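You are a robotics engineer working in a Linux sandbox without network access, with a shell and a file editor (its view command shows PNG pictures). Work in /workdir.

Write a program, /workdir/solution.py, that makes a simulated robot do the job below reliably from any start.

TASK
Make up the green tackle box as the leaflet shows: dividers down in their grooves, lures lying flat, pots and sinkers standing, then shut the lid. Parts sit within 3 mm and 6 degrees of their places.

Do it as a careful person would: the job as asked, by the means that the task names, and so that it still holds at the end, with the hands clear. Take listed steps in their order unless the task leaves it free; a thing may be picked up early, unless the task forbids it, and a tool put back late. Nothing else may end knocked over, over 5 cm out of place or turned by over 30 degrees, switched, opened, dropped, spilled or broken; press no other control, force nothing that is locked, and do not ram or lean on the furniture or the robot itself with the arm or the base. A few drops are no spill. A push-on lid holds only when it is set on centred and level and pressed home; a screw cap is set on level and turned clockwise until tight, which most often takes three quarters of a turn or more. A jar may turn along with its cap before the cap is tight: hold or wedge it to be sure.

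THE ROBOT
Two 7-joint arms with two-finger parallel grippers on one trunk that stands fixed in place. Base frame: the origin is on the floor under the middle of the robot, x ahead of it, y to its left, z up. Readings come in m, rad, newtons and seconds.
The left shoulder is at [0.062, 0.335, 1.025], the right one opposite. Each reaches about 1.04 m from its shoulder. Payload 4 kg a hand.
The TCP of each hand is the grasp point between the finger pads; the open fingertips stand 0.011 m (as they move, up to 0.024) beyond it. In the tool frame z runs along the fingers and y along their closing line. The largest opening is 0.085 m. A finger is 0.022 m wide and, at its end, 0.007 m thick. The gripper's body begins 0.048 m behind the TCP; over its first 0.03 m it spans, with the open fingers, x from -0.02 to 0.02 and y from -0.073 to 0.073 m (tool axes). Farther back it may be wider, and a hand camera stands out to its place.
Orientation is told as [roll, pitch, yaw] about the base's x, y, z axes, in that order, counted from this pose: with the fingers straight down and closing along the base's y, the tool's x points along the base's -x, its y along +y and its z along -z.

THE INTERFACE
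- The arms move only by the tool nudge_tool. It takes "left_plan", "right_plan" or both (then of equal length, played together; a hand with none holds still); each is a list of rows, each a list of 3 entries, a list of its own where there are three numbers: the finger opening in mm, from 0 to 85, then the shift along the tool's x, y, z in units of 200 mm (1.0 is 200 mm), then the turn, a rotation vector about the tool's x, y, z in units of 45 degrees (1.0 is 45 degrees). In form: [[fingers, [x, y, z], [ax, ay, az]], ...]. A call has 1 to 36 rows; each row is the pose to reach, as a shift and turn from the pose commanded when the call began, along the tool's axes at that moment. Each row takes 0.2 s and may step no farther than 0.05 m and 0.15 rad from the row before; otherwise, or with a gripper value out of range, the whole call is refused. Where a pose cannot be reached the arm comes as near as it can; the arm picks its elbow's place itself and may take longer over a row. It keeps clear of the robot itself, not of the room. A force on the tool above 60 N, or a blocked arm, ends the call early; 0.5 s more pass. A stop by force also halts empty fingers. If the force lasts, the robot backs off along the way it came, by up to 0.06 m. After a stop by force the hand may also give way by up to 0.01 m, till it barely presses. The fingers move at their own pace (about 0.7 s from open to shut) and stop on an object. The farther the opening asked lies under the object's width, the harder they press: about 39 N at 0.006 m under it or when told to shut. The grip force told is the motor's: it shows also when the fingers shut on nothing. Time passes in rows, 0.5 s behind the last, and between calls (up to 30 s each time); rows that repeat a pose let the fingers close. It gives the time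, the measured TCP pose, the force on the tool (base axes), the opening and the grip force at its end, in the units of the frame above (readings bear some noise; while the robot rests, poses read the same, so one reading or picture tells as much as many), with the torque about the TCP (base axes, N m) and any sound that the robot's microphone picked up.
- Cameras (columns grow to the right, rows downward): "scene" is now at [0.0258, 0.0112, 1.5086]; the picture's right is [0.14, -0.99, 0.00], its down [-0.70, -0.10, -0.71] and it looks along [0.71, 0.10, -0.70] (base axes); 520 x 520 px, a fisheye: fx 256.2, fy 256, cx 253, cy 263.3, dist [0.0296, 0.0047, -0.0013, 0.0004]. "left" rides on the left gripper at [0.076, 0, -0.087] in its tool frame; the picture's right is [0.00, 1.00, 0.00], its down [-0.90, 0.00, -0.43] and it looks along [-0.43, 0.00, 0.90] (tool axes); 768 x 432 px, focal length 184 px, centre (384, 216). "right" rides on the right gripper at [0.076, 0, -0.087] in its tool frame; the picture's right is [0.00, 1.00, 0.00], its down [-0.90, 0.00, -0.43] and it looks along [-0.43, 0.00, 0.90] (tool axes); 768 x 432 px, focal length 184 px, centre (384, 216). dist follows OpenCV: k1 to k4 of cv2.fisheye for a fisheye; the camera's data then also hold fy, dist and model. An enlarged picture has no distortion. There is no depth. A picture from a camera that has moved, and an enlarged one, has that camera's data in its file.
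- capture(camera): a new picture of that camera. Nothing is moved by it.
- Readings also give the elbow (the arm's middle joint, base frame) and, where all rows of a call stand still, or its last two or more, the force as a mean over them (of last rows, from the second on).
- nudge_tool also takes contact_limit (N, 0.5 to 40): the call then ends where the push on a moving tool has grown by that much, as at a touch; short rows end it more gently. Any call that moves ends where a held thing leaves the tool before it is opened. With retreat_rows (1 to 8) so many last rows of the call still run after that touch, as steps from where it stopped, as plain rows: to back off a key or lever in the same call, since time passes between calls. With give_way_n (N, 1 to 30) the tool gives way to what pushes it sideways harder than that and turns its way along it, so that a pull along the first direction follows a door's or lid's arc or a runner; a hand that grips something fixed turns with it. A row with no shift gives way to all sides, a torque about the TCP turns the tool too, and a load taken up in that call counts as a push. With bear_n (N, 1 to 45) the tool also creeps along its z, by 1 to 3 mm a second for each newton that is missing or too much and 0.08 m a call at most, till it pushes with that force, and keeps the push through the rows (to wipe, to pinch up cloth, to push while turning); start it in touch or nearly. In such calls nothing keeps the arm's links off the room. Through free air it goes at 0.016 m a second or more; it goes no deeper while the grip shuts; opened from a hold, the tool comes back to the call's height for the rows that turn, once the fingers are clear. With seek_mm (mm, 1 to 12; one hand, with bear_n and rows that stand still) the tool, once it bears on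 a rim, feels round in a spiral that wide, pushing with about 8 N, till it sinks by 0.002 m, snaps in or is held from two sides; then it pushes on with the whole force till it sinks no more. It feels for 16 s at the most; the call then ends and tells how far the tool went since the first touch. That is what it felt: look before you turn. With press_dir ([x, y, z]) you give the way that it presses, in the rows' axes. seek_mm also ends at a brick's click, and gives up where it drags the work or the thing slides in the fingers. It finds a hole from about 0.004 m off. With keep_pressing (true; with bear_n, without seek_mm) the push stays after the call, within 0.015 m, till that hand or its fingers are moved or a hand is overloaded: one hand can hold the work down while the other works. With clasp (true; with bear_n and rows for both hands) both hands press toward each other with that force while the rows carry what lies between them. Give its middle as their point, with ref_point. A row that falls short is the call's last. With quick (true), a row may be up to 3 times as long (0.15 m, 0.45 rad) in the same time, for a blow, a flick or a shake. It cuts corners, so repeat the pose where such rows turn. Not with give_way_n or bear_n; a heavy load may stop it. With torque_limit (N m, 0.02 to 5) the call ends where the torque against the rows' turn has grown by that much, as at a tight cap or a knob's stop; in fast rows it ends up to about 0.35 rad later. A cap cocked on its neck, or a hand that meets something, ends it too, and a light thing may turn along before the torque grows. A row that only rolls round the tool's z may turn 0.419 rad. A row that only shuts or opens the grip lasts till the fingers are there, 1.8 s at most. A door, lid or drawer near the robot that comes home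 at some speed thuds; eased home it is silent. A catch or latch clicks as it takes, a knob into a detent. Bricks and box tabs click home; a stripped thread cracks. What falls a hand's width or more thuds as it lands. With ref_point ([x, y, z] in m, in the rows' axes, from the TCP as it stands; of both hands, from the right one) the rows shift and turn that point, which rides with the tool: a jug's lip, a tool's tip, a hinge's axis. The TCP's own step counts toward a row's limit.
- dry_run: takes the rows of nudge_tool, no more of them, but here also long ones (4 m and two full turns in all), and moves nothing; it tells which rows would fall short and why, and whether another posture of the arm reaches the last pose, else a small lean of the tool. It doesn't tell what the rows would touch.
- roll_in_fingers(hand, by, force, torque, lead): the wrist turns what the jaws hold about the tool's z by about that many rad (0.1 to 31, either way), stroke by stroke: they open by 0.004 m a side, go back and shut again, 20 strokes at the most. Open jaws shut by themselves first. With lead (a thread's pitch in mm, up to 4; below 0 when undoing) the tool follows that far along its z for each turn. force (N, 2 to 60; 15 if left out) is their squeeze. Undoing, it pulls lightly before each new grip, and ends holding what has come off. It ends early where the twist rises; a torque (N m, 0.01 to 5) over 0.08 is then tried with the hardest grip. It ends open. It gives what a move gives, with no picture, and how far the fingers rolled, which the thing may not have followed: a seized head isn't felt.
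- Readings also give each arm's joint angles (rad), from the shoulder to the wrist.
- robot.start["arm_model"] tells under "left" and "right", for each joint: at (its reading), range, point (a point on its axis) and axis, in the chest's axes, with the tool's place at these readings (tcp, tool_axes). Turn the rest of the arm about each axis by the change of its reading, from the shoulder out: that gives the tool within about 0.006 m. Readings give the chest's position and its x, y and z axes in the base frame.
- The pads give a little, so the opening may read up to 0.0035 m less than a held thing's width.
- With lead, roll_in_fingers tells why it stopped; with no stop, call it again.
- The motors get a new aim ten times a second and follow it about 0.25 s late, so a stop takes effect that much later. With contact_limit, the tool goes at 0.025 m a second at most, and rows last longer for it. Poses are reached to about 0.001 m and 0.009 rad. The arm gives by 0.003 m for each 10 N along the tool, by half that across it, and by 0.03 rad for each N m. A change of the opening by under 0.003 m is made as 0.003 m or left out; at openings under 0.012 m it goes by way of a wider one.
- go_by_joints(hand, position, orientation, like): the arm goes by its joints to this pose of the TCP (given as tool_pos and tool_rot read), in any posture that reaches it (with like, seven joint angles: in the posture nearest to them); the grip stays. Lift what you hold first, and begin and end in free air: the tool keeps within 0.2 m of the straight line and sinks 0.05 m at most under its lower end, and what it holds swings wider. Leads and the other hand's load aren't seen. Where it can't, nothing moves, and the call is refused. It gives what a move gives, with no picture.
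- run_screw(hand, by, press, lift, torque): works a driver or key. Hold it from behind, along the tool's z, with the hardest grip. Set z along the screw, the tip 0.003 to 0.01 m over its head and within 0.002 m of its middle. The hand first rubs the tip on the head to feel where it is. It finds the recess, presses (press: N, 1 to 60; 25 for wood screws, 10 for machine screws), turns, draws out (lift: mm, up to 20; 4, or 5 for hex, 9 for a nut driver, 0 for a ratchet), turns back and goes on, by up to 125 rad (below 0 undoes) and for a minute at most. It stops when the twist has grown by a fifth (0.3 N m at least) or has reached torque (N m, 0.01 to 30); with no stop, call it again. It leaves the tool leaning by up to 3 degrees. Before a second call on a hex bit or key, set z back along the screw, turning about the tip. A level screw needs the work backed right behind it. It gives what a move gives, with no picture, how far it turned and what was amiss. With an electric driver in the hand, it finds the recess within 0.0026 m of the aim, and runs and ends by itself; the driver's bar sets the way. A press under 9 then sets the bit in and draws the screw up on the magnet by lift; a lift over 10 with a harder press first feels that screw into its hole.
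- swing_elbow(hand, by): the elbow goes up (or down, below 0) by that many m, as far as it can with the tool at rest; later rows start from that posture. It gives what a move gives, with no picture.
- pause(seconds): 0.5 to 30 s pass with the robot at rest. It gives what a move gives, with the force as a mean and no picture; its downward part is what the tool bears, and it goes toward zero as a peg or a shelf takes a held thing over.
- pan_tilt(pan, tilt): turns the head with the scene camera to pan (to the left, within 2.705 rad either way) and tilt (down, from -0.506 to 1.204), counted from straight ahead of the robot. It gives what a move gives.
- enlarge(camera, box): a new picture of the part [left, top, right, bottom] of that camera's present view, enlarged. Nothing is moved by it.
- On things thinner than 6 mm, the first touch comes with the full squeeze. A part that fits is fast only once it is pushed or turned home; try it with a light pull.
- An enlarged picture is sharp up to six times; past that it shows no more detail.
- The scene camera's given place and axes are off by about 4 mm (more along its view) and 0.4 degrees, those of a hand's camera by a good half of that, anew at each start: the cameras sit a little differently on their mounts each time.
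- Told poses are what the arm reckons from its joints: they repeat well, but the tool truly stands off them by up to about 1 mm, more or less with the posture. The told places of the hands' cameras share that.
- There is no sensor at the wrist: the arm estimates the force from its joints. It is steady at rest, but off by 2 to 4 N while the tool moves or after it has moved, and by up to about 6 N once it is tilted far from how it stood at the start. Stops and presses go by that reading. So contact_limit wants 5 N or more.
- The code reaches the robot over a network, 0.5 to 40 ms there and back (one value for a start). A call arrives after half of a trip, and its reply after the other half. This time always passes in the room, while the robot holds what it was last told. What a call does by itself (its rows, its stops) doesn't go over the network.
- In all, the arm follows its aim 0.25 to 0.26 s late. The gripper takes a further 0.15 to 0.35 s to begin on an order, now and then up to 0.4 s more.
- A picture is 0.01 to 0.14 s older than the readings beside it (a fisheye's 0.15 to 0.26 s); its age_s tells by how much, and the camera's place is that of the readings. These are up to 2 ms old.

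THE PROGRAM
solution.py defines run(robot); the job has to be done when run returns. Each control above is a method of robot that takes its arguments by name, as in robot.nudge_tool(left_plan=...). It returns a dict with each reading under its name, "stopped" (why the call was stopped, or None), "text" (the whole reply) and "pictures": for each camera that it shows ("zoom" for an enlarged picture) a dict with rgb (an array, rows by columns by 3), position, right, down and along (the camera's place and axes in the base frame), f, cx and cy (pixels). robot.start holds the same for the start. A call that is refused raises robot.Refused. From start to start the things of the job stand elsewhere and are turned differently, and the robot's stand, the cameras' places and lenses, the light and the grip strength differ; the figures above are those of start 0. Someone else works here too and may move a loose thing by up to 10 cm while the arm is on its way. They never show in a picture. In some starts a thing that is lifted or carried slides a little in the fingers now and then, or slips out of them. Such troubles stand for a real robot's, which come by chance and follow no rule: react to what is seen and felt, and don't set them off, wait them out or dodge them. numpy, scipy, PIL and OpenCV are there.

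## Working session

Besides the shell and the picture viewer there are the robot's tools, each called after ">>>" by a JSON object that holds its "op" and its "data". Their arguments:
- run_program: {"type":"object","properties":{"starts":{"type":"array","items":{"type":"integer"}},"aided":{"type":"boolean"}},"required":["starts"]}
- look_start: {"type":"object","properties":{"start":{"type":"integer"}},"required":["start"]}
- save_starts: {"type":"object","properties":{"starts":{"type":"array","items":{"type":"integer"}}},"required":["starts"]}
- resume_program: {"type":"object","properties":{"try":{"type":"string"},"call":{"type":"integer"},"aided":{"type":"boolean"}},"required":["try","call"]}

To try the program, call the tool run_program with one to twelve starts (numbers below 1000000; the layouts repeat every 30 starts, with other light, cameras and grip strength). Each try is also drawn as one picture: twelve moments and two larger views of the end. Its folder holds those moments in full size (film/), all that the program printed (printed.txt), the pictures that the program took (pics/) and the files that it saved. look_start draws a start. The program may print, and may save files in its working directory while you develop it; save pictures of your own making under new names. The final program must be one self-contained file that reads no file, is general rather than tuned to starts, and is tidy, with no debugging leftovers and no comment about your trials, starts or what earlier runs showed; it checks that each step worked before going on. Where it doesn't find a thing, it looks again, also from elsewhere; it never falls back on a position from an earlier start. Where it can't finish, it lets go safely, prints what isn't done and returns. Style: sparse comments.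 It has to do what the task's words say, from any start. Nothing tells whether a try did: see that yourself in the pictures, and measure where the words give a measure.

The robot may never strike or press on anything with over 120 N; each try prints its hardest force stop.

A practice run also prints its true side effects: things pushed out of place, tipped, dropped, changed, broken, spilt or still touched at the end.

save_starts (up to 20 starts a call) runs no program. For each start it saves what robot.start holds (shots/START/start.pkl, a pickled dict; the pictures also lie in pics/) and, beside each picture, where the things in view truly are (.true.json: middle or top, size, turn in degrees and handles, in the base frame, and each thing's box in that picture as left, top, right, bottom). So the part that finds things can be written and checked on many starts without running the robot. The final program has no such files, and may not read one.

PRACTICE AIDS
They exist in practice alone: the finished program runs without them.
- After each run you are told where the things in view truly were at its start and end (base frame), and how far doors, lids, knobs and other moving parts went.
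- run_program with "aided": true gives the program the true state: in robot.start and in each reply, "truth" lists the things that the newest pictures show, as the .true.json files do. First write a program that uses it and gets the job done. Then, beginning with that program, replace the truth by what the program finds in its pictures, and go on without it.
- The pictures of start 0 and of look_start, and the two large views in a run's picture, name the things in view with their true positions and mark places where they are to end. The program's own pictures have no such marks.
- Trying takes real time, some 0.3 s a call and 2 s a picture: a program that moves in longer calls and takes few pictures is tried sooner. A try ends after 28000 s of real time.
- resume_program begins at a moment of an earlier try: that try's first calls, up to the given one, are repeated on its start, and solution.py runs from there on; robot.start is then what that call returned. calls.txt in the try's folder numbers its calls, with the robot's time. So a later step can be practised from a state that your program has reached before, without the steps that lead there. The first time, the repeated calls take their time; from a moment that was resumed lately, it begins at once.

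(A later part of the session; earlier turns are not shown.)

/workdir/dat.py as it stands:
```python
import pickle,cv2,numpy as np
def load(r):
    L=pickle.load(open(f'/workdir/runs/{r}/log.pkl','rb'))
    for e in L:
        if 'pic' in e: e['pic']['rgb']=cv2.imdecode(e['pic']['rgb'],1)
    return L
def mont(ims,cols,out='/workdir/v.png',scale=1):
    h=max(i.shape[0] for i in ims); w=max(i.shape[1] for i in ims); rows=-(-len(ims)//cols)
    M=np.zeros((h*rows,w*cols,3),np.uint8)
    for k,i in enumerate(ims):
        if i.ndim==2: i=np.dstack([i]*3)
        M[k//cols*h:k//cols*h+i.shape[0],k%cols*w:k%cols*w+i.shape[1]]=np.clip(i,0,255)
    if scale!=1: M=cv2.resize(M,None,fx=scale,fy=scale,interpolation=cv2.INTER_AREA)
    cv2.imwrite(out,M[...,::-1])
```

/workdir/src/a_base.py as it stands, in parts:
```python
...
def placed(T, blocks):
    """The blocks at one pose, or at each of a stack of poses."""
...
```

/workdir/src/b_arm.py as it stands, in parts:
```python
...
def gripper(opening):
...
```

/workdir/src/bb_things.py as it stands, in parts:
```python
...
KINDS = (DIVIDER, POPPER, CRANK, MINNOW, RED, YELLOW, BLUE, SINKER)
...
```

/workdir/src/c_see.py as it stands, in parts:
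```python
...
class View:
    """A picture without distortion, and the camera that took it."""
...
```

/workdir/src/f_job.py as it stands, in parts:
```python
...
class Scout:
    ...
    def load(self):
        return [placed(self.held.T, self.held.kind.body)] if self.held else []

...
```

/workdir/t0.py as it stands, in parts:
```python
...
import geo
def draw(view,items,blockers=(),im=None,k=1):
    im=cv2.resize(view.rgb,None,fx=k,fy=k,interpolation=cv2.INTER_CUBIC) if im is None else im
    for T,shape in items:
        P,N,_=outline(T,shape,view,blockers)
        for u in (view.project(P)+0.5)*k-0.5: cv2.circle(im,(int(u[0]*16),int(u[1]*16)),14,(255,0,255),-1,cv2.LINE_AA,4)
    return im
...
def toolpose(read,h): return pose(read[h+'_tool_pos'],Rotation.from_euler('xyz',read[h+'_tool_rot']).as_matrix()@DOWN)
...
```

>>> {"op": "run_program", "data": {"starts": [2,14,24,13], "aided": true}}

```text
start 2: the program ran to its end; ended at 1295 s after 672 calls; force stops 0; side effects: none; picture: runs/025_start2/film.png
truly, at the start (base frame, m): green tackle box middle [0.656, 0.035, 0.757], turned 32.0 degrees; box divider middle [0.463, 0.284, 0.761], turned -88.0 degrees; box divider middle [0.464, 0.25, 0.761], turned -88.0 degrees; box divider middle [0.465, 0.216, 0.761], turned -88.0 degrees; box divider middle [0.466, 0.182, 0.761], turned -88.0 degrees; box divider middle [0.468, 0.148, 0.761], turned -88.0 degrees; box divider middle [0.469, 0.114, 0.761], turned -88.0 degrees; green minnow lure middle [0.581, 0.288, 0.748], turned -71.0 degrees; white popper lure middle [0.668, 0.398, 0.748], turned -78.0 degrees; orange crank lure middle [0.514, 0.379, 0.748], turned 11.0 degrees; yellow shot pot middle [0.729, -0.177, 0.753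], turned -101.0 degrees; blue swivel pot middle [0.599, -0.144, 0.753], turned -121.0 degrees; red bead pot middle [0.738, -0.372, 0.753], turned 35.0 degrees; bell sinker middle [0.537, -0.193, 0.753], turned -71.0 degrees; bell sinker middle [0.492, -0.187, 0.753], turned -102.0 degrees; bell sinker middle [0.765, -0.326, 0.753], turned 90.0 degrees
truly, at the end (base frame, m): green tackle box middle [0.655, 0.034, 0.757], turned 32.0 degrees; box divider middle [0.629, -0.016, 0.759], turned -148.0 degrees; box divider middle [0.589, -0.041, 0.759], turned -148.0 degrees; box divider middle [0.701, 0.097, 0.759], turned -148.0 degrees; box divider middle [0.619, 0.047, 0.759], turned -148.0 degrees; box divider middle [0.721, 0.11, 0.759], turned -148.0 degrees; box divider middle [0.691, 0.022, 0.759], turned -148.0 degrees; green minnow lure middle [0.581, 0.288, 0.748], turned -71.0 degrees; white popper lure middle [0.668, 0.398, 0.748], turned -78.0 degrees; orange crank lure middle [0.514, 0.379, 0.748], turned 11.0 degrees; yellow shot pot middle [0.729, -0.177, 0.753], turned -101.0 degrees; blue swivel pot middle [0.599, -0.144, 0.753], turned -121.0 degrees; red bead pot middle [0.738, -0.372, 0.753], turned 35.0 degrees; bell sinker middle [0.537, -0.193, 0.753], turned -71.0 degrees; bell sinker middle [0.492, -0.187, 0.753], turned -102.0 degrees; bell sinker middle [0.765, -0.326, 0.753], turned 90.0 degrees

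start 14: the program ran to its end; ended at 1493 s after 699 calls; force stops 0; side effects: none; picture: runs/025_start14/film.png
truly, at the start (base frame, m): green tackle box middle [0.54, 0.082, 0.757], turned -88.0 degrees; box divider middle [0.409, 0.446, 0.761], turned -100.0 degrees; box divider middle [0.403, 0.412, 0.761], turned -100.0 degrees; box divider middle [0.397, 0.379, 0.761], turned -100.0 degrees; box divider middle [0.392, 0.345, 0.761], turned -100.0 degrees; box divider middle [0.386, 0.312, 0.761], turned -100.0 degrees; box divider middle [0.38, 0.278, 0.761], turned -100.0 degrees; green minnow lure middle [0.547, 0.412, 0.748], turned -94.0 degrees; white popper lure middle [0.582, 0.277, 0.748], turned -40.0 degrees; orange crank lure middle [0.644, 0.449, 0.748], turned 114.0 degrees; yellow shot pot middle [0.681, 0.084, 0.753], turned -87.0 degrees; blue swivel pot middle [0.358, -0.085, 0.753], turned 47.0 degrees; red bead pot middle [0.429, -0.109, 0.753], turned 65.0 degrees; bell sinker middle [0.344, -0.221, 0.753], turned -138.0 degrees; bell sinker middle [0.431, 0.112, 0.753], turned 139.0 degrees; bell sinker middle [0.639, -0.117, 0.753], turned -139.0 degrees
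truly, at the end (base frame, m): green tackle box middle [0.54, 0.081, 0.757], turned -88.0 degrees; box divider middle [0.569, 0.106, 0.759], turned 92.0 degrees; box divider middle [0.571, 0.01, 0.759], turned 92.0 degrees; box divider middle [0.397, 0.378, 0.761], turned -100.0 degrees; box divider middle [0.392, 0.345, 0.761], turned -100.0 degrees; box divider middle [0.386, 0.312, 0.761], turned -100.0 degrees; box divider middle [0.38, 0.278, 0.761], turned -100.0 degrees; green minnow lure middle [0.547, 0.412, 0.748], turned -94.0 degrees; white popper lure middle [0.582, 0.277, 0.748], turned -40.0 degrees; orange crank lure middle [0.644, 0.449, 0.748], turned 114.0 degrees; yellow shot pot middle [0.681, 0.084, 0.753], turned -87.0 degrees; blue swivel pot middle [0.358, -0.085, 0.753], turned 47.0 degrees; red bead pot middle [0.429, -0.109, 0.753], turned 65.0 degrees; bell sinker middle [0.344, -0.221, 0.753], turned -138.0 degrees; bell sinker middle [0.431, 0.112, 0.753], turned 139.0 degrees; bell sinker middle [0.639, -0.117, 0.753], turned -139.0 degrees

start 24: the program ran to its end; ended at 1475 s after 708 calls; force stops 0; side effects: none; picture: runs/025_start24/film.png
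truly, at the start (base frame, m): green tackle box middle [0.465, 0.064, 0.757], turned -14.0 degrees; box divider middle [0.404, 0.361, 0.761], turned -92.0 degrees; box divider middle [0.402, 0.327, 0.761], turned -92.0 degrees; box divider middle [0.401, 0.293, 0.761], turned -92.0 degrees; box divider middle [0.399, 0.259, 0.761], turned -92.0 degrees; box divider middle [0.398, 0.225, 0.761], turned -92.0 degrees; box divider middle [0.397, 0.191, 0.761], turned -92.0 degrees; green minnow lure middle [0.625, 0.379, 0.748], turned 178.0 degrees; white popper lure middle [0.453, 0.435, 0.748], turned 37.0 degrees; orange crank lure middle [0.634, 0.306, 0.748], turned 96.0 degrees; yellow shot pot middle [0.401, -0.4, 0.753], turned -173.0 degrees; blue swivel pot middle [0.456, -0.06, 0.753], turned -114.0 degrees; red bead pot middle [0.56, -0.122, 0.753], turned -127.0 degrees; bell sinker middle [0.403, -0.289, 0.753], turned -37.0 degrees; bell sinker middle [0.611, -0.212, 0.753], turned -157.0 degrees; bell sinker middle [0.691, -0.198, 0.753], turned -127.0 degrees
truly, at the end (base frame, m): green tackle box middle [0.466, 0.064, 0.757], turned -14.0 degrees; box divider middle [0.45, 0.098, 0.759], turned 166.0 degrees; box divider middle [0.542, 0.074, 0.759], turned 166.0 degrees; box divider middle [0.401, 0.293, 0.761], turned -93.0 degrees; box divider middle [0.399, 0.259, 0.761], turned -92.0 degrees; box divider middle [0.398, 0.225, 0.761], turned -92.0 degrees; box divider middle [0.397, 0.191, 0.761], turned -92.0 degrees; green minnow lure middle [0.625, 0.379, 0.748], turned 178.0 degrees; white popper lure middle [0.453, 0.435, 0.748], turned 37.0 degrees; orange crank lure middle [0.634, 0.306, 0.748], turned 96.0 degrees; yellow shot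 pot middle [0.401, -0.4, 0.753], turned -173.0 degrees; blue swivel pot middle [0.456, -0.06, 0.753], turned -114.0 degrees; red bead pot middle [0.56, -0.122, 0.753], turned -127.0 degrees; bell sinker middle [0.403, -0.289, 0.753], turned -37.0 degrees; bell sinker middle [0.611, -0.212, 0.753], turned -157.0 degrees; bell sinker middle [0.691, -0.198, 0.753], turned -127.0 degrees

start 13: the program ran to its end; ended at 1521 s after 893 calls; force stops 0; side effects: none; picture: runs/025_start13/film.png
truly, at the start (base frame, m): green tackle box middle [0.519, 0.038, 0.757], turned -24.0 degrees; box divider middle [0.419, 0.411, 0.761], turned -83.0 degrees; box divider middle [0.423, 0.377, 0.761], turned -83.0 degrees; box divider middle [0.427, 0.344, 0.761], turned -83.0 degrees; box divider middle [0.431, 0.31, 0.761], turned -83.0 degrees; box divider middle [0.436, 0.276, 0.761], turned -83.0 degrees; box divider middle [0.44, 0.242, 0.761], turned -83.0 degrees; green minnow lure middle [0.698, 0.194, 0.748], turned -3.0 degrees; white popper lure middle [0.612, 0.26, 0.748], turned -179.0 degrees; orange crank lure middle [0.625, 0.422, 0.748], turned 44.0 degrees; yellow shot pot middle [0.688, -0.343, 0.753], turned -124.0 degrees; blue swivel pot middle [0.544, -0.213, 0.753], turned 47.0 degrees; red bead pot middle [0.67, -0.124, 0.753], turned 88.0 degrees; bell sinker middle [0.615, -0.098, 0.753], turned 24.0 degrees; bell sinker middle [0.775, -0.161, 0.753], turned 50.0 degrees; bell sinker middle [0.794, -0.036, 0.753], turned -109.0 degrees
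truly, at the end (base frame, m): green tackle box middle [0.519, 0.036, 0.757], turned -24.0 degrees; box divider middle [0.618, 0.025, 0.759], turned 156.0 degrees; box divider middle [0.463, 0.029, 0.759], turned 156.0 degrees; box divider middle [0.419, 0.049, 0.759], turned 156.0 degrees; box divider middle [0.597, 0.033, 0.759], turned 156.0 degrees; box divider middle [0.509, 0.073, 0.759], turned 156.0 degrees; box divider middle [0.529, -0.001, 0.759], turned -24.0 degrees; green minnow lure middle [0.449, 0.099, 0.763], turned -24.0 degrees; white popper lure middle [0.573, -0.02, 0.752], turned 155.0 degrees; orange crank lure middle [0.496, 0.014, 0.752], turned -25.0 degrees; yellow shot pot middle [0.531, 0.062, 0.757], turned -112.0 degrees; blue swivel pot middle [0.575, 0.043, 0.757], turned 39.0 degrees; red bead pot middle [0.441, 0.039, 0.757], turned -160.0 degrees; bell sinker middle [0.408, 0.053, 0.757], turned 77.0 degrees; bell sinker middle [0.63, 0.02, 0.757], turned 66.0 degrees; bell sinker middle [0.608, 0.029, 0.757], turned -117.0 degrees
```

```bash
cd /workdir; head -n 70 runs/025_start14/log.txt | cut -c1-220; tail -n 8 runs/025_start14/log.txt | cut -c1-220; for s in 2 24 13; do grep -h -E "Looking|Stopped" runs/025_start$s/log.txt | sort | uniq -c; done
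```

```text
[10 12s] survey
      stock True missing [] lid 127 whi0.89 ora0.86 gre0.85 red0.85 yel0.69 blu0.86 sin0.77 sin0.77 sin0.75
[19 14s] take divider@[0.403 0.442 0.761] left p0.4 w2.5 o19.5 lean0
      see q0.80 [-0.2  0.4] t0
      see q0.81 [-0.   0.1] t0
      held divider [ 0.3 -0.2  0.1] 0.5 q0.75 w2.5 true [ 0.1  0.1 -0.3] 0
[36 41s] put left p0.3 w2.5 o9.0 lean0
      held divider [ 0.3 -0.2  0.2] 0.5 q0.76 w2.5 true [ 0.2 -0.5 -0. ] 0
      see q0.91 [-0.2  0.7] t0
      book 0 [0.3 0.4 0. ] 0.1 q0.91 
[51 59s] take divider@[0.403 0.413 0.761] left p0.4 w2.5 o19.5 lean0
      see q0.88 [0.2 0.7] t0
      see q0.82 [0.2 0.5] t0
      held divider [ 0.1 -0.1  0. ] 0.6 q0.77 w2.5 true [-0.3 -0.4 -0.3] 0
[64 79s] put left p0.2 w2.5 o9.0 lean0
      held divider [ 3.7 -0.2  1.9] 9.4 q0.74 w2.5 true [-0.9  0.1 -1.1] 0
      see q0.91 [0.4 0.7] t0
      book 1 [-0. -0. -0.] 0.1 q0.91 
[78 96s] take divider@[0.397 0.379 0.761] left p0.4 w2.5 o19.5 lean0
      see q0.86 [0.7 0.4] t0
      see q0.79 [ 0.6 -0.1] t0
      held divider [ 0.  0. -0.] 0.4 q0.79 w2.5 true [-0.6  0.  -0.2] 0
   [90 114s] stopped in row 4 (left hand): the held thing left the tool; the commanded pose is now the measured one
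Looking again: stopped in row 4 (left hand): the held thing left the tool; the commanded pose is now the measured one
[91 115s] survey
      stock True missing ['divider'] lid 127 whi0.89 ora0.85 gre0.85 red0.86 yel0.67 blu0.86 sin0.83 sin0.76 sin0.76
[98 119s] search [0.398 0.379 0.75 ]
      locate divider None 0.0s
[107 147s] inspect
      locate divider None 0.0s
      locate divider None 0.0s
      book 0 [ 0.2  0.2 -0. ] 0.1 q0.00 
      book 1 [ 0.6 -0.3 -0.3] 0.1 q0.00 
[115 165s] search [0.707 0.157 0.75 ]
      locate divider None 0.0s
[124 185s] search [0.712 0.017 0.75 ]
      locate divider None 0.0s
[134 209s] search [0.395 0.363 0.74 ]
      locate divider None 0.0s
[143 232s] search [0.389 0.449 0.75 ]
      locate divider None 0.0s
[152 252s] search [0.389 0.249 0.75 ]
      locate divider None 0.0s
[160 270s] search [0.389 0.049 0.75 ]
      locate divider None 0.0s
[168 288s] search [ 0.389 -0.151  0.75 ]
      locate divider None 0.0s
[177 310s] search [ 0.389 -0.351  0.75 ]
      locate divider None 0.0s
[185 329s] search [ 0.389 -0.551  0.75 ]
      locate divider None 0.0s
[193 347s] search [0.579 0.449 0.75 ]
      locate divider None 0.0s
[203 372s] search [0.579 0.249 0.75 ]
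      locate divider None 0.0s
[212 391s] search [0.579 0.049 0.75 ]
      locate divider None 0.0s
[221 410s] search [ 0.579 -0.151  0.75 ]
      locate divider None 0.0s
[230 432s] search [ 0.579 -0.351  0.75 ]
      locate divider None 0.0s
[238 449s] search [ 0.579 -0.551  0.75 ]
      locate divider None 0.0s
[246 467s] search [0.769 0.449 0.75 ]
      locate divider None 0.0s
[255 489s] search [0.769 0.249 0.75 ]
      locate divider None 0.0s
[263 507s] search [0.769 0.049 0.75 ]
      locate divider None 0.0s
[273 528s] search [ 0.769 -0.151  0.75 ]
      locate divider None 0.0s
[677 1448s] search [ 0.769 -0.351  0.75 ]
      locate divider None 0.0s
[688 1471s] search [ 0.769 -0.551  0.75 ]
      locate divider None 0.0s
Stopped: too many tries to find everything. Not done: divider, divider, divider, divider, yellow shot pot, blue swivel pot, red bead pot, sinker, sinker, sinker, orange crank, white popper, green minnow, shutting the lid
[697 1490s] withdraw
END divid -0,0,z19,t0 | divid -0,-1,z19,t0 | divid -205,-104,z21,t0 | divid -172,-110,z21,t0 | divid -140,-117,z21,t0 | divid -106,-124,z21,t0 | minno -259,-12,z8,t3,y-6 | poppe -267,77,z8,t3,y48 | crank -353,145,z8,t3,y
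      1 Looking again: stopped in row 3 (left hand): the held thing left the tool; the commanded pose is now the measured one
      1 Looking again: the divider has slipped
      1 Stopped: too many tries to find everything. Not done: divider, yellow shot pot, blue swivel pot, red bead pot, sinker, sinker, sinker, orange crank, white popper, green minnow, shutting the lid.
      1 Looking again: stopped in row 4 (left hand): the held thing left the tool; the commanded pose is now the measured one
      1 Stopped: too many tries to find everything. Not done: divider, divider, divider, divider, yellow shot pot, blue swivel pot, red bead pot, sinker, sinker, sinker, orange crank, white popper, green minnow, shutting the lid.
      1 Stopped: too many tries to find everything. Not done: green minnow, shutting the lid.
```

```bash
cd /workdir && grep -h "held " runs/025_start13/log.txt runs/025_start2/log.txt runs/025_start24/log.txt | grep -v "left the" | cut -c7-120; grep -v -E "see q|held |locate" runs/025_start13/log.txt | cut -c1-150 | sed -n 1,90p
```

```text
held divider [ 0.3 -0.4  0.2] -0.1 q0.82 w2.4 true [ 1.5 -0.3 -0.3] 0
held divider [-0.6 -0.3 -0.7] 6.0 q0.76 w2.4 true [ 0.6 -1.7  0.3] 0
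held divider [0.  0.1 0. ] -0.1 q0.78 w2.4 true [ 0.6  0.2 -0.3] 0
held divider [-0.6  0.1 -0.3] -1.7 q0.77 w2.4 true [-0.  -0.8 -0.3] 0
held divider [-0.5  0.3 -0.2] -1.5 q0.84 w2.4 true [ 1.1  0.2 -0.2] 0
held divider [-0.6  0.3 -0.3] -1.8 q0.75 w2.4 true [-0.1 -0.6  0.3] 0
held divider [-0.1  0.3 -0.1] -0.1 q0.80 w2.4 true [ 0.9 -0.  -0.2] 0
held divider [-0.2  0.3 -0.1] -0.2 q0.75 w2.4 true [ 0.7 -1.1 -0.3] 0
held divider [ 0.  -0.3  0. ] 0.1 q0.82 w2.4 true [ 1.1  0.4 -0.3] 0
held divider [-0.9 -0.2 -0.9] 6.5 q0.77 w2.4 true [ 0.5 -1.3 -0.2] 0
held divider [-0.2 -0.1 -0.2] 0.3 q0.80 w2.4 true [-0.1 -1.3 -0.2] 0
held divider [-0.9 -0.  -1.1] 3.5 q0.75 w2.4 true [ 0.8 -0.3  0.5] 0
held yellow shot pot [0.2 0.1 0. ] 0.8 q0.72 w27.6 true [-0.2  0.2  0. ] 0
held yellow shot pot [0.2 0.1 0. ] 1.2 q0.72 w27.6 true [0.1 0.1 0.2] 0
held blue swivel pot [ 0.2 -0.2 -0. ] 1.1 q0.71 w27.6 true [-0.4  0.  -0. ] 0
held blue swivel pot [ 0.2 -0.1 -0. ] 1.2 q0.73 w27.6 true [ 0.1  0.6 -0.3] 0
held red bead pot [ 0.2 -0.  -0. ] 1.2 q0.75 w27.6 true [0.  0.3 0. ] 0
held red bead pot [-0.2 -0.  -0. ] -1.1 q0.65 w27.6 true [-0.3 -0.1  0.2] 0
held sinker [0.1 0.3 0.4] 2.7 q0.66 w14.0 true [ 2.3  0.1 -2. ] 1
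held sinker [0.1 0.5 0.4] 1.8 q0.74 w14.0 true [ 1.1  0.4 -1.7] 2
held sinker [-0.2 -0.2  0.1] 1.5 q0.68 w14.0 true [ 2.1 -0.6 -2.2] 0
held sinker [-0.2 -0.2 -0. ] 0.8 q0.72 w14.0 true [ 2.5 -0.5 -2. ] 0
held sinker [-0.   0.   0.1] 0.7 q0.69 w14.0 true [ 1.9  0.  -2.3] 0
held sinker [-0.  -0.   0.1] 1.0 q0.72 w14.0 true [ 1.6 -0.7 -2. ] 0
held orange crank [-0.1  0.4 -0.1] -0.9 q0.69 w23.9 true [1.1 1.2 0.3] 3
held orange crank [0.2 0.6 0.1] 1.6 q0.65 w23.9 true [ 1.4  1.4 -0.5] 3
held white popper [ 0.4 -0.2  0.6] -2.0 q0.69 w21.6 true [ 1.8 -0.1  0.3] 3
held white popper [-0.  -0.3  1.8] -8.0 q0.63 w21.6 true [ 0.9  0.2 -0.2] 3
held green minnow [-0.1  0.4 -0.6] 2.6 q0.23 w20.0 true [-17.4   0.3  -0.2] 3
held green minnow [-1.   0.7  0.4] -4.2 q0.32 w20.0 true [-18.1   0.6  -1. ] 3
held divider [-0.2 -0.2 -0.1] -0.1 q0.79 w2.3 true [-0.2 -1.1 -0.2] 0
held divider [-0.9 -0.1 -0.5] -2.0 q0.79 w2.3 true [ 0.2 -0.1  0.4] 1
held divider [ 0.1 -0.2  0.1] -0.2 q0.82 w2.3 true [ 0.3 -0.3 -0.3] 0
held divider [-0.6 -0.3 -0.2] -1.8 q0.75 w2.3 true [-0.2 -0.2 -0.3] 0
held divider [-0.  0.  0.] -0.6 q0.89 w2.3 true [ 0.5  0.2 -0.1] 0
held divider [0. 0. 0.] -0.6 q0.87 w2.3 true [ 0.2 -0.5 -0.5] 0
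held divider [0.  0.7 0. ] -0.1 q0.84 w2.3 true [ 0.1 -0.4 -0.3] 0
held divider [2.8 0.6 1.6] 6.8 q0.73 w2.3 true [0.6 0.1 0.3] 0
held divider [-0.1 -0.1 -0. ] -0.0 q0.80 w2.3 true [ 0.4 -0.8 -0.2] 0
held divider [-0.8  0.  -0.4] -1.9 q0.80 w2.3 true [-0.1 -0.1  0. ] 0
held divider [ 0.3 -0.1  0.2] 0.7 q0.84 w2.3 true [-0.1 -0.4 -0.3] 0
held divider [ 1.  -0.1  0.8] 1.8 q0.59 w2.3 true [-0.2 -0.5  0.2] 0
held divider [ 0.3 -0.1  0.2] 0.3 q0.78 w2.3 true [-0.  -0.6 -0.2] 0
held divider [ 0.1 -0.1  0.1] -0.0 q0.77 w2.3 true [-0.9 -0.   0.3] 0
held divider [-0.1 -0.  -0.1] 0.2 q0.74 w2.3 true [-0.4 -0.9 -0.3] 0
held divider [ 2.  -0.1  1. ] 5.4 q0.69 w2.3 true [-1.2 -0.1 -0.8] 0
held divider [-0.9 -0.5 -1.2] 5.2 q0.75 w2.3 true [ 0.1 -1.  -0.3] 1
[10 11s] survey
      stock True missing [] lid 125 whi0.92 ora0.87 gre0.43 red0.84 yel0.77 blu0.85 sin0.78 sin0.77 sin0.72
[19 14s] take divider@[0.439 0.275 0.761] left p0.3 w2.5 o19.5 lean0
[37 40s] put left p0.0 w2.5 o9.0 lean0
      book 0 [ 0.2 -0.2 -0. ] 0.0 q0.94 
[51 58s] take divider@[0.43  0.31  0.761] left p0.4 w2.5 o19.5 lean0
[66 78s] put left p0.0 w2.5 o9.0 lean0
      book 1 [-0.  -0.6 -0. ] 0.0 q0.93 
[83 98s] take divider@[0.418 0.411 0.761] left p0.4 w2.5 o19.5 lean0
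[95 116s] put left p0.5 w2.5 o9.0 lean0
      book 2 [-0.7  0.2  0. ] 0.1 q0.94 
[112 134s] take divider@[0.426 0.344 0.761] left p0.4 w2.5 o19.5 lean0
[130 155s] put left p0.4 w2.5 o9.0 lean0
      book 3 [-0.2  0.   0. ] 0.1 q0.94 
[147 175s] take divider@[0.422 0.378 0.761] left p0.4 w2.5 o19.5 lean0
[161 193s] put left p0.0 w2.5 o9.0 lean0
      book 4 [ 0.1 -0.3 -0. ] -0.3 q0.94 
[174 208s] take divider@[0.439 0.243 0.761] left p1.2 w2.5 o19.5 lean25
[189 225s] put left p0.5 w2.5 o9.0 lean25
      book 5 [ 0.1 -0.2  0. ] 0.1 q0.94 
[203 242s] take yellow shot pot@[ 0.698 -0.347  0.753] right p-0.5 w28 o45 lean0
[215 262s] put right p2.3 w28 o30 lean0
      book 6 [ 0.  -1.3  0. ] -0.0 q0.72 
[231 276s] take blue swivel pot@[ 0.551 -0.216  0.753] right p-0.5 w28 o45 lean0
[246 292s] put right p2.3 w28 o30 lean0
      book 7 [-0.1 -0.4 -0. ] -0.0 q0.66 
[262 306s] take red bead pot@[ 0.679 -0.125  0.753] right p-0.5 w28 o45 lean0
[273 319s] put right p1.8 w28 o30 lean0
   [284 332s] stopped in row 5 (right hand): the force on the tool changed by as much as was asked; the commanded pose now lies on the row's line, as 
      book 8 [ 0.5  0.5 -0. ] -0.0 q0.62 
[289 336s] take sinker@[ 0.802 -0.036  0.751] right p0.8 w14 o31 lean45
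[300 354s] put right p3.5 w14 o18 lean45
      book 9 [-0.2  0.   0. ] 0.0 q0.69 
[316 368s] take sinker@[ 0.784 -0.162  0.751] right p0.8 w14 o31 lean45
[328 382s] put right p2.9 w14 o18 lean45
      book 10 [-0.7 -0.7 -0. ] -0.0 q0.75 
[344 394s] take sinker@[ 0.613 -0.097  0.751] box[141. -85.   9.] right p1.1 w14 o31 lean45
[356 418s] put right p3.0 w14 o18 lean45
      book 11 [ 1.4  0.2 -0. ] 0.0 q0.73 
[368 429s] take orange crank@[0.631 0.427 0.748] left p-0.5 w24 o41 lean0
[385 452s] put left p1.4 w24 o26 lean0
      roll 0.4
      book 12 [-0.8 -0.4  0. ] -0.7 q0.71 
[402 468s] take white popper@[0.619 0.263 0.748] left p-0.5 w22 o39 lean0
[417 484s] put left p1.4 w22 o24 lean0
      roll 0.3
      book 13 [0.2 0.3 0. ] 0.7 q0.88 
[434 499s] take green minnow@[0.723 0.197 0.748] left p-0.2 w20 o37 lean0
[451 516s] put left p1.4 w20 o22 lean0
   [463 531s] stopped in row 5 (left hand): the force on the tool changed by as much as was asked; the commanded pose now lies on the row's line, as f
      roll -28.0
      book 14 [-8.9 -0.1  0. ] -1.9 q0.35 LOOSE
[468 534s] inspect
      book 0 [ 0.2 -0.5 -0.3] -0.0 q0.00 
      book 1 [ 0.8 -0.4 -0.8] 0.0 q0.00 
      book 2 [ 0.2  0.5 -0.6] 0.0 q0.00 
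      book 3 [-0.5 -0.  -0.2] 0.1 q0.00 
      book 4 [ 0.  -0.5 -0.3] -0.3 q0.00 
      book 5 [ 0.2 -0.3 -0.5] 0.2 q0.00 
      book 6 [ 0.4 -0.6  0. ] -0.0 q0.00 
      book 7 [ 0.9  0.1 -0. ] -0.0 q0.00 
      book 8 [-0.4  0.3 -0. ] -0.0 q0.00 
      book 9 [ 0.5  0.2 -0. ] 0.0 q0.00 
      book 10 [-0.4  0.7 -0. ] -0.0 q0.00 
      book 11 [ 0.4 -0.7 -0. ] 0.0 q0.00 
      book 12 [-0.7 -0.8  0. ] -1.1 q0.00 
      book 13 [ 0.5 -0.   0. ] 0.7 q0.00 
[477 559s] inspect
      book 0 [ 0.1 -0.5 -0.3] -0.0 q0.00 
      book 1 [ 0.8 -0.4 -0.8] 0.0 q0.00 
      book 2 [ 0.1  0.4 -0.4] -0.0 q0.00 
      book 3 [-0.5 -0.1 -0.3] 0.1 q0.00 
      book 4 [ 0.  -0.5 -0.5] -0.3 q0.00 
      book 5 [ 0.2 -0.5 -0.5] 0.1 q0.00 
      book 6 [ 0.2 -0.6 -0. ] -0.0 q0.00 
      book 7 [ 0.9  0.1 -0. ] -0.0 q0.00 
      book 8 [-0.4  0.3 -0. ] -0.0 q0.00 
      book 9 [ 0.5  0.2 -0. ] 0.0 q0.00 
      book 10 [-0.3  0.7 -0. ] 0.0 q0.00 
      book 11 [ 0.5 -0.7 -0. ] 0.0 q0.00 
      book 12 [-0.6 -0.8 -0. ] -1.1 q0.00 
      book 13 [ 0.4  0.1 -0. ] 0.7 q0.00 
[485 576s] search [0.523 0.221 0.75 ]
[495 598s] search [0.651 0.164 0.75 ]
[503 616s] search [0.428 0.327 0.74 ]
[511 636s] search [0.45  0.456 0.75 ]
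[520 656s] search [0.45  0.256 0.75 ]
[529 675s] search [0.45  0.056 0.75 ]
[538 697s] search [ 0.45  -0.144  0.75 ]
[548 721s] search [ 0.45  -0.344  0.75 ]
```

```bash
cd /workdir && grep -v -E "locate|search" runs/025_start2/log.txt | cut -c1-200 | sed -n 46,80p
```

```text
      book 4 [ 0.1  0.5 -0. ] 0.3 q0.95 
[187 232s] take divider@[0.468 0.113 0.761] left p1.2 w2.5 o19.5 lean25
      see q0.95 [ 0.2 -0.7] t0
      see q0.94 [ 0.2 -0.4] t0
      held divider [ 0.3 -0.1  0.2] 0.7 q0.84 w2.3 true [-0.1 -0.4 -0.3] 0
[199 250s] put left p0.5 w2.5 o9.0 lean25
      held divider [ 1.  -0.1  0.8] 1.8 q0.59 w2.3 true [-0.2 -0.5  0.2] 0
   [211 270s] stopped in row 5 (left hand): the force on the tool changed by as much as was asked; the commanded pose now lies on the row's line, as far along as the tool got
Looking again: the divider has slipped
   [213 272s] stopped in row 3 (left hand): the held thing left the tool; the commanded pose is now the measured one
Looking again: stopped in row 3 (left hand): the held thing left the tool; the commanded pose is now the measured one
[213 272s] survey
      stock False missing ['divider'] lid 125 whi0.84 ora0.90 gre0.85 red0.86 yel0.83 blu0.84 sin0.86 sin0.84 sin0.81
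      stock False missing ['divider'] lid 125 whi0.84 ora0.90 gre0.85 red0.86 yel0.83 blu0.84 sin0.86 sin0.84 sin0.81
      stock False missing ['divider'] lid 125 whi0.84 ora0.90 gre0.85 red0.86 yel0.83 blu0.84 sin0.86 sin0.84 sin0.81
[232 275s] inspect
      book 0 [0.4 0.5 0.1] 0.5 q0.00 
      book 1 [-0.2 -0.4  0.1] 0.0 q0.00 
      book 2 [0.1 0.3 0.6] -0.2 q0.00 
      book 3 [0.1 0.3 1. ] -0.0 q0.00 
      book 4 [-0.2  0.4  0.1] 0.1 q0.00 
[251 326s] inspect
      book 0 [0.3 0.6 0.1] 0.4 q0.00 
      book 1 [-0.2 -0.4  0.1] 0.1 q0.00 
      book 2 [0.1 0.1 0.4] 0.0 q0.00 
      book 3 [0.  0.4 0.6] -0.0 q0.00 
      book 4 [-0.1  0.4  0.1] 0.1 q0.00 
[392 649s] inspect
      book 0 [0.4 0.6 0.2] 0.4 q0.00 
      book 1 [-0.1 -0.4  0. ] 0.1 q0.00 
      book 2 [0.2 0.3 0.3] 0.1 q0.00 
      book 3 [0.3 0.1 1.3] 0.1 q0.00 
      book 4 [-0.   0.4  0.2] 0.1 q0.00 
[531 969s] inspect
      book 0 [0.3 0.6 0.1] 0.4 q0.00 
```

```bash
cd /workdir && cat > t6.py <<'EOF'
from t0 import *
# usage: t6.py RUN ncall_from ncall_to [cols] : hand pictures with their fits
L=load(sys.argv[1]); a,b=int(sys.argv[2]),int(sys.argv[3]); ims=[]
for e in L:
    if 'pic' not in e or not a<=e['n']<=b: continue
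    im=(255*(e['pic']['rgb']/255.)**0.8).astype(np.uint8)
    for f in e.get('fits',[])[-2:]:
        sh=f['shape']; sh=[k for k in KINDS if k.name==sh[0]][0].shape if isinstance(sh[0],str) else sh
        v=View(e['pic'],f['camera'],placed(toolpose(e['read'],e['cam']),gripper(e['read'][e['cam']+'_width']*1e3))); draw(v,[(f['T'],sh)],f['blockers'],im)
    cv2.putText(im,f"{e['n']} {e['by'][0]} "+' '.join('%.2f'%f['q'] for f in e.get('fits',[])[-2:]),(5,25),0,0.8,(255,255,0),2); ims.append(im)
c=int(sys.argv[4]) if sys.argv[4:] else 3
mont(ims,c,scale=min(1,1.86/c))
EOF
python t6.py 025_start13 434 468 3; cp v.png v2.png; python t6.py 025_start2 213 232 6
```

```text
(no output)
```

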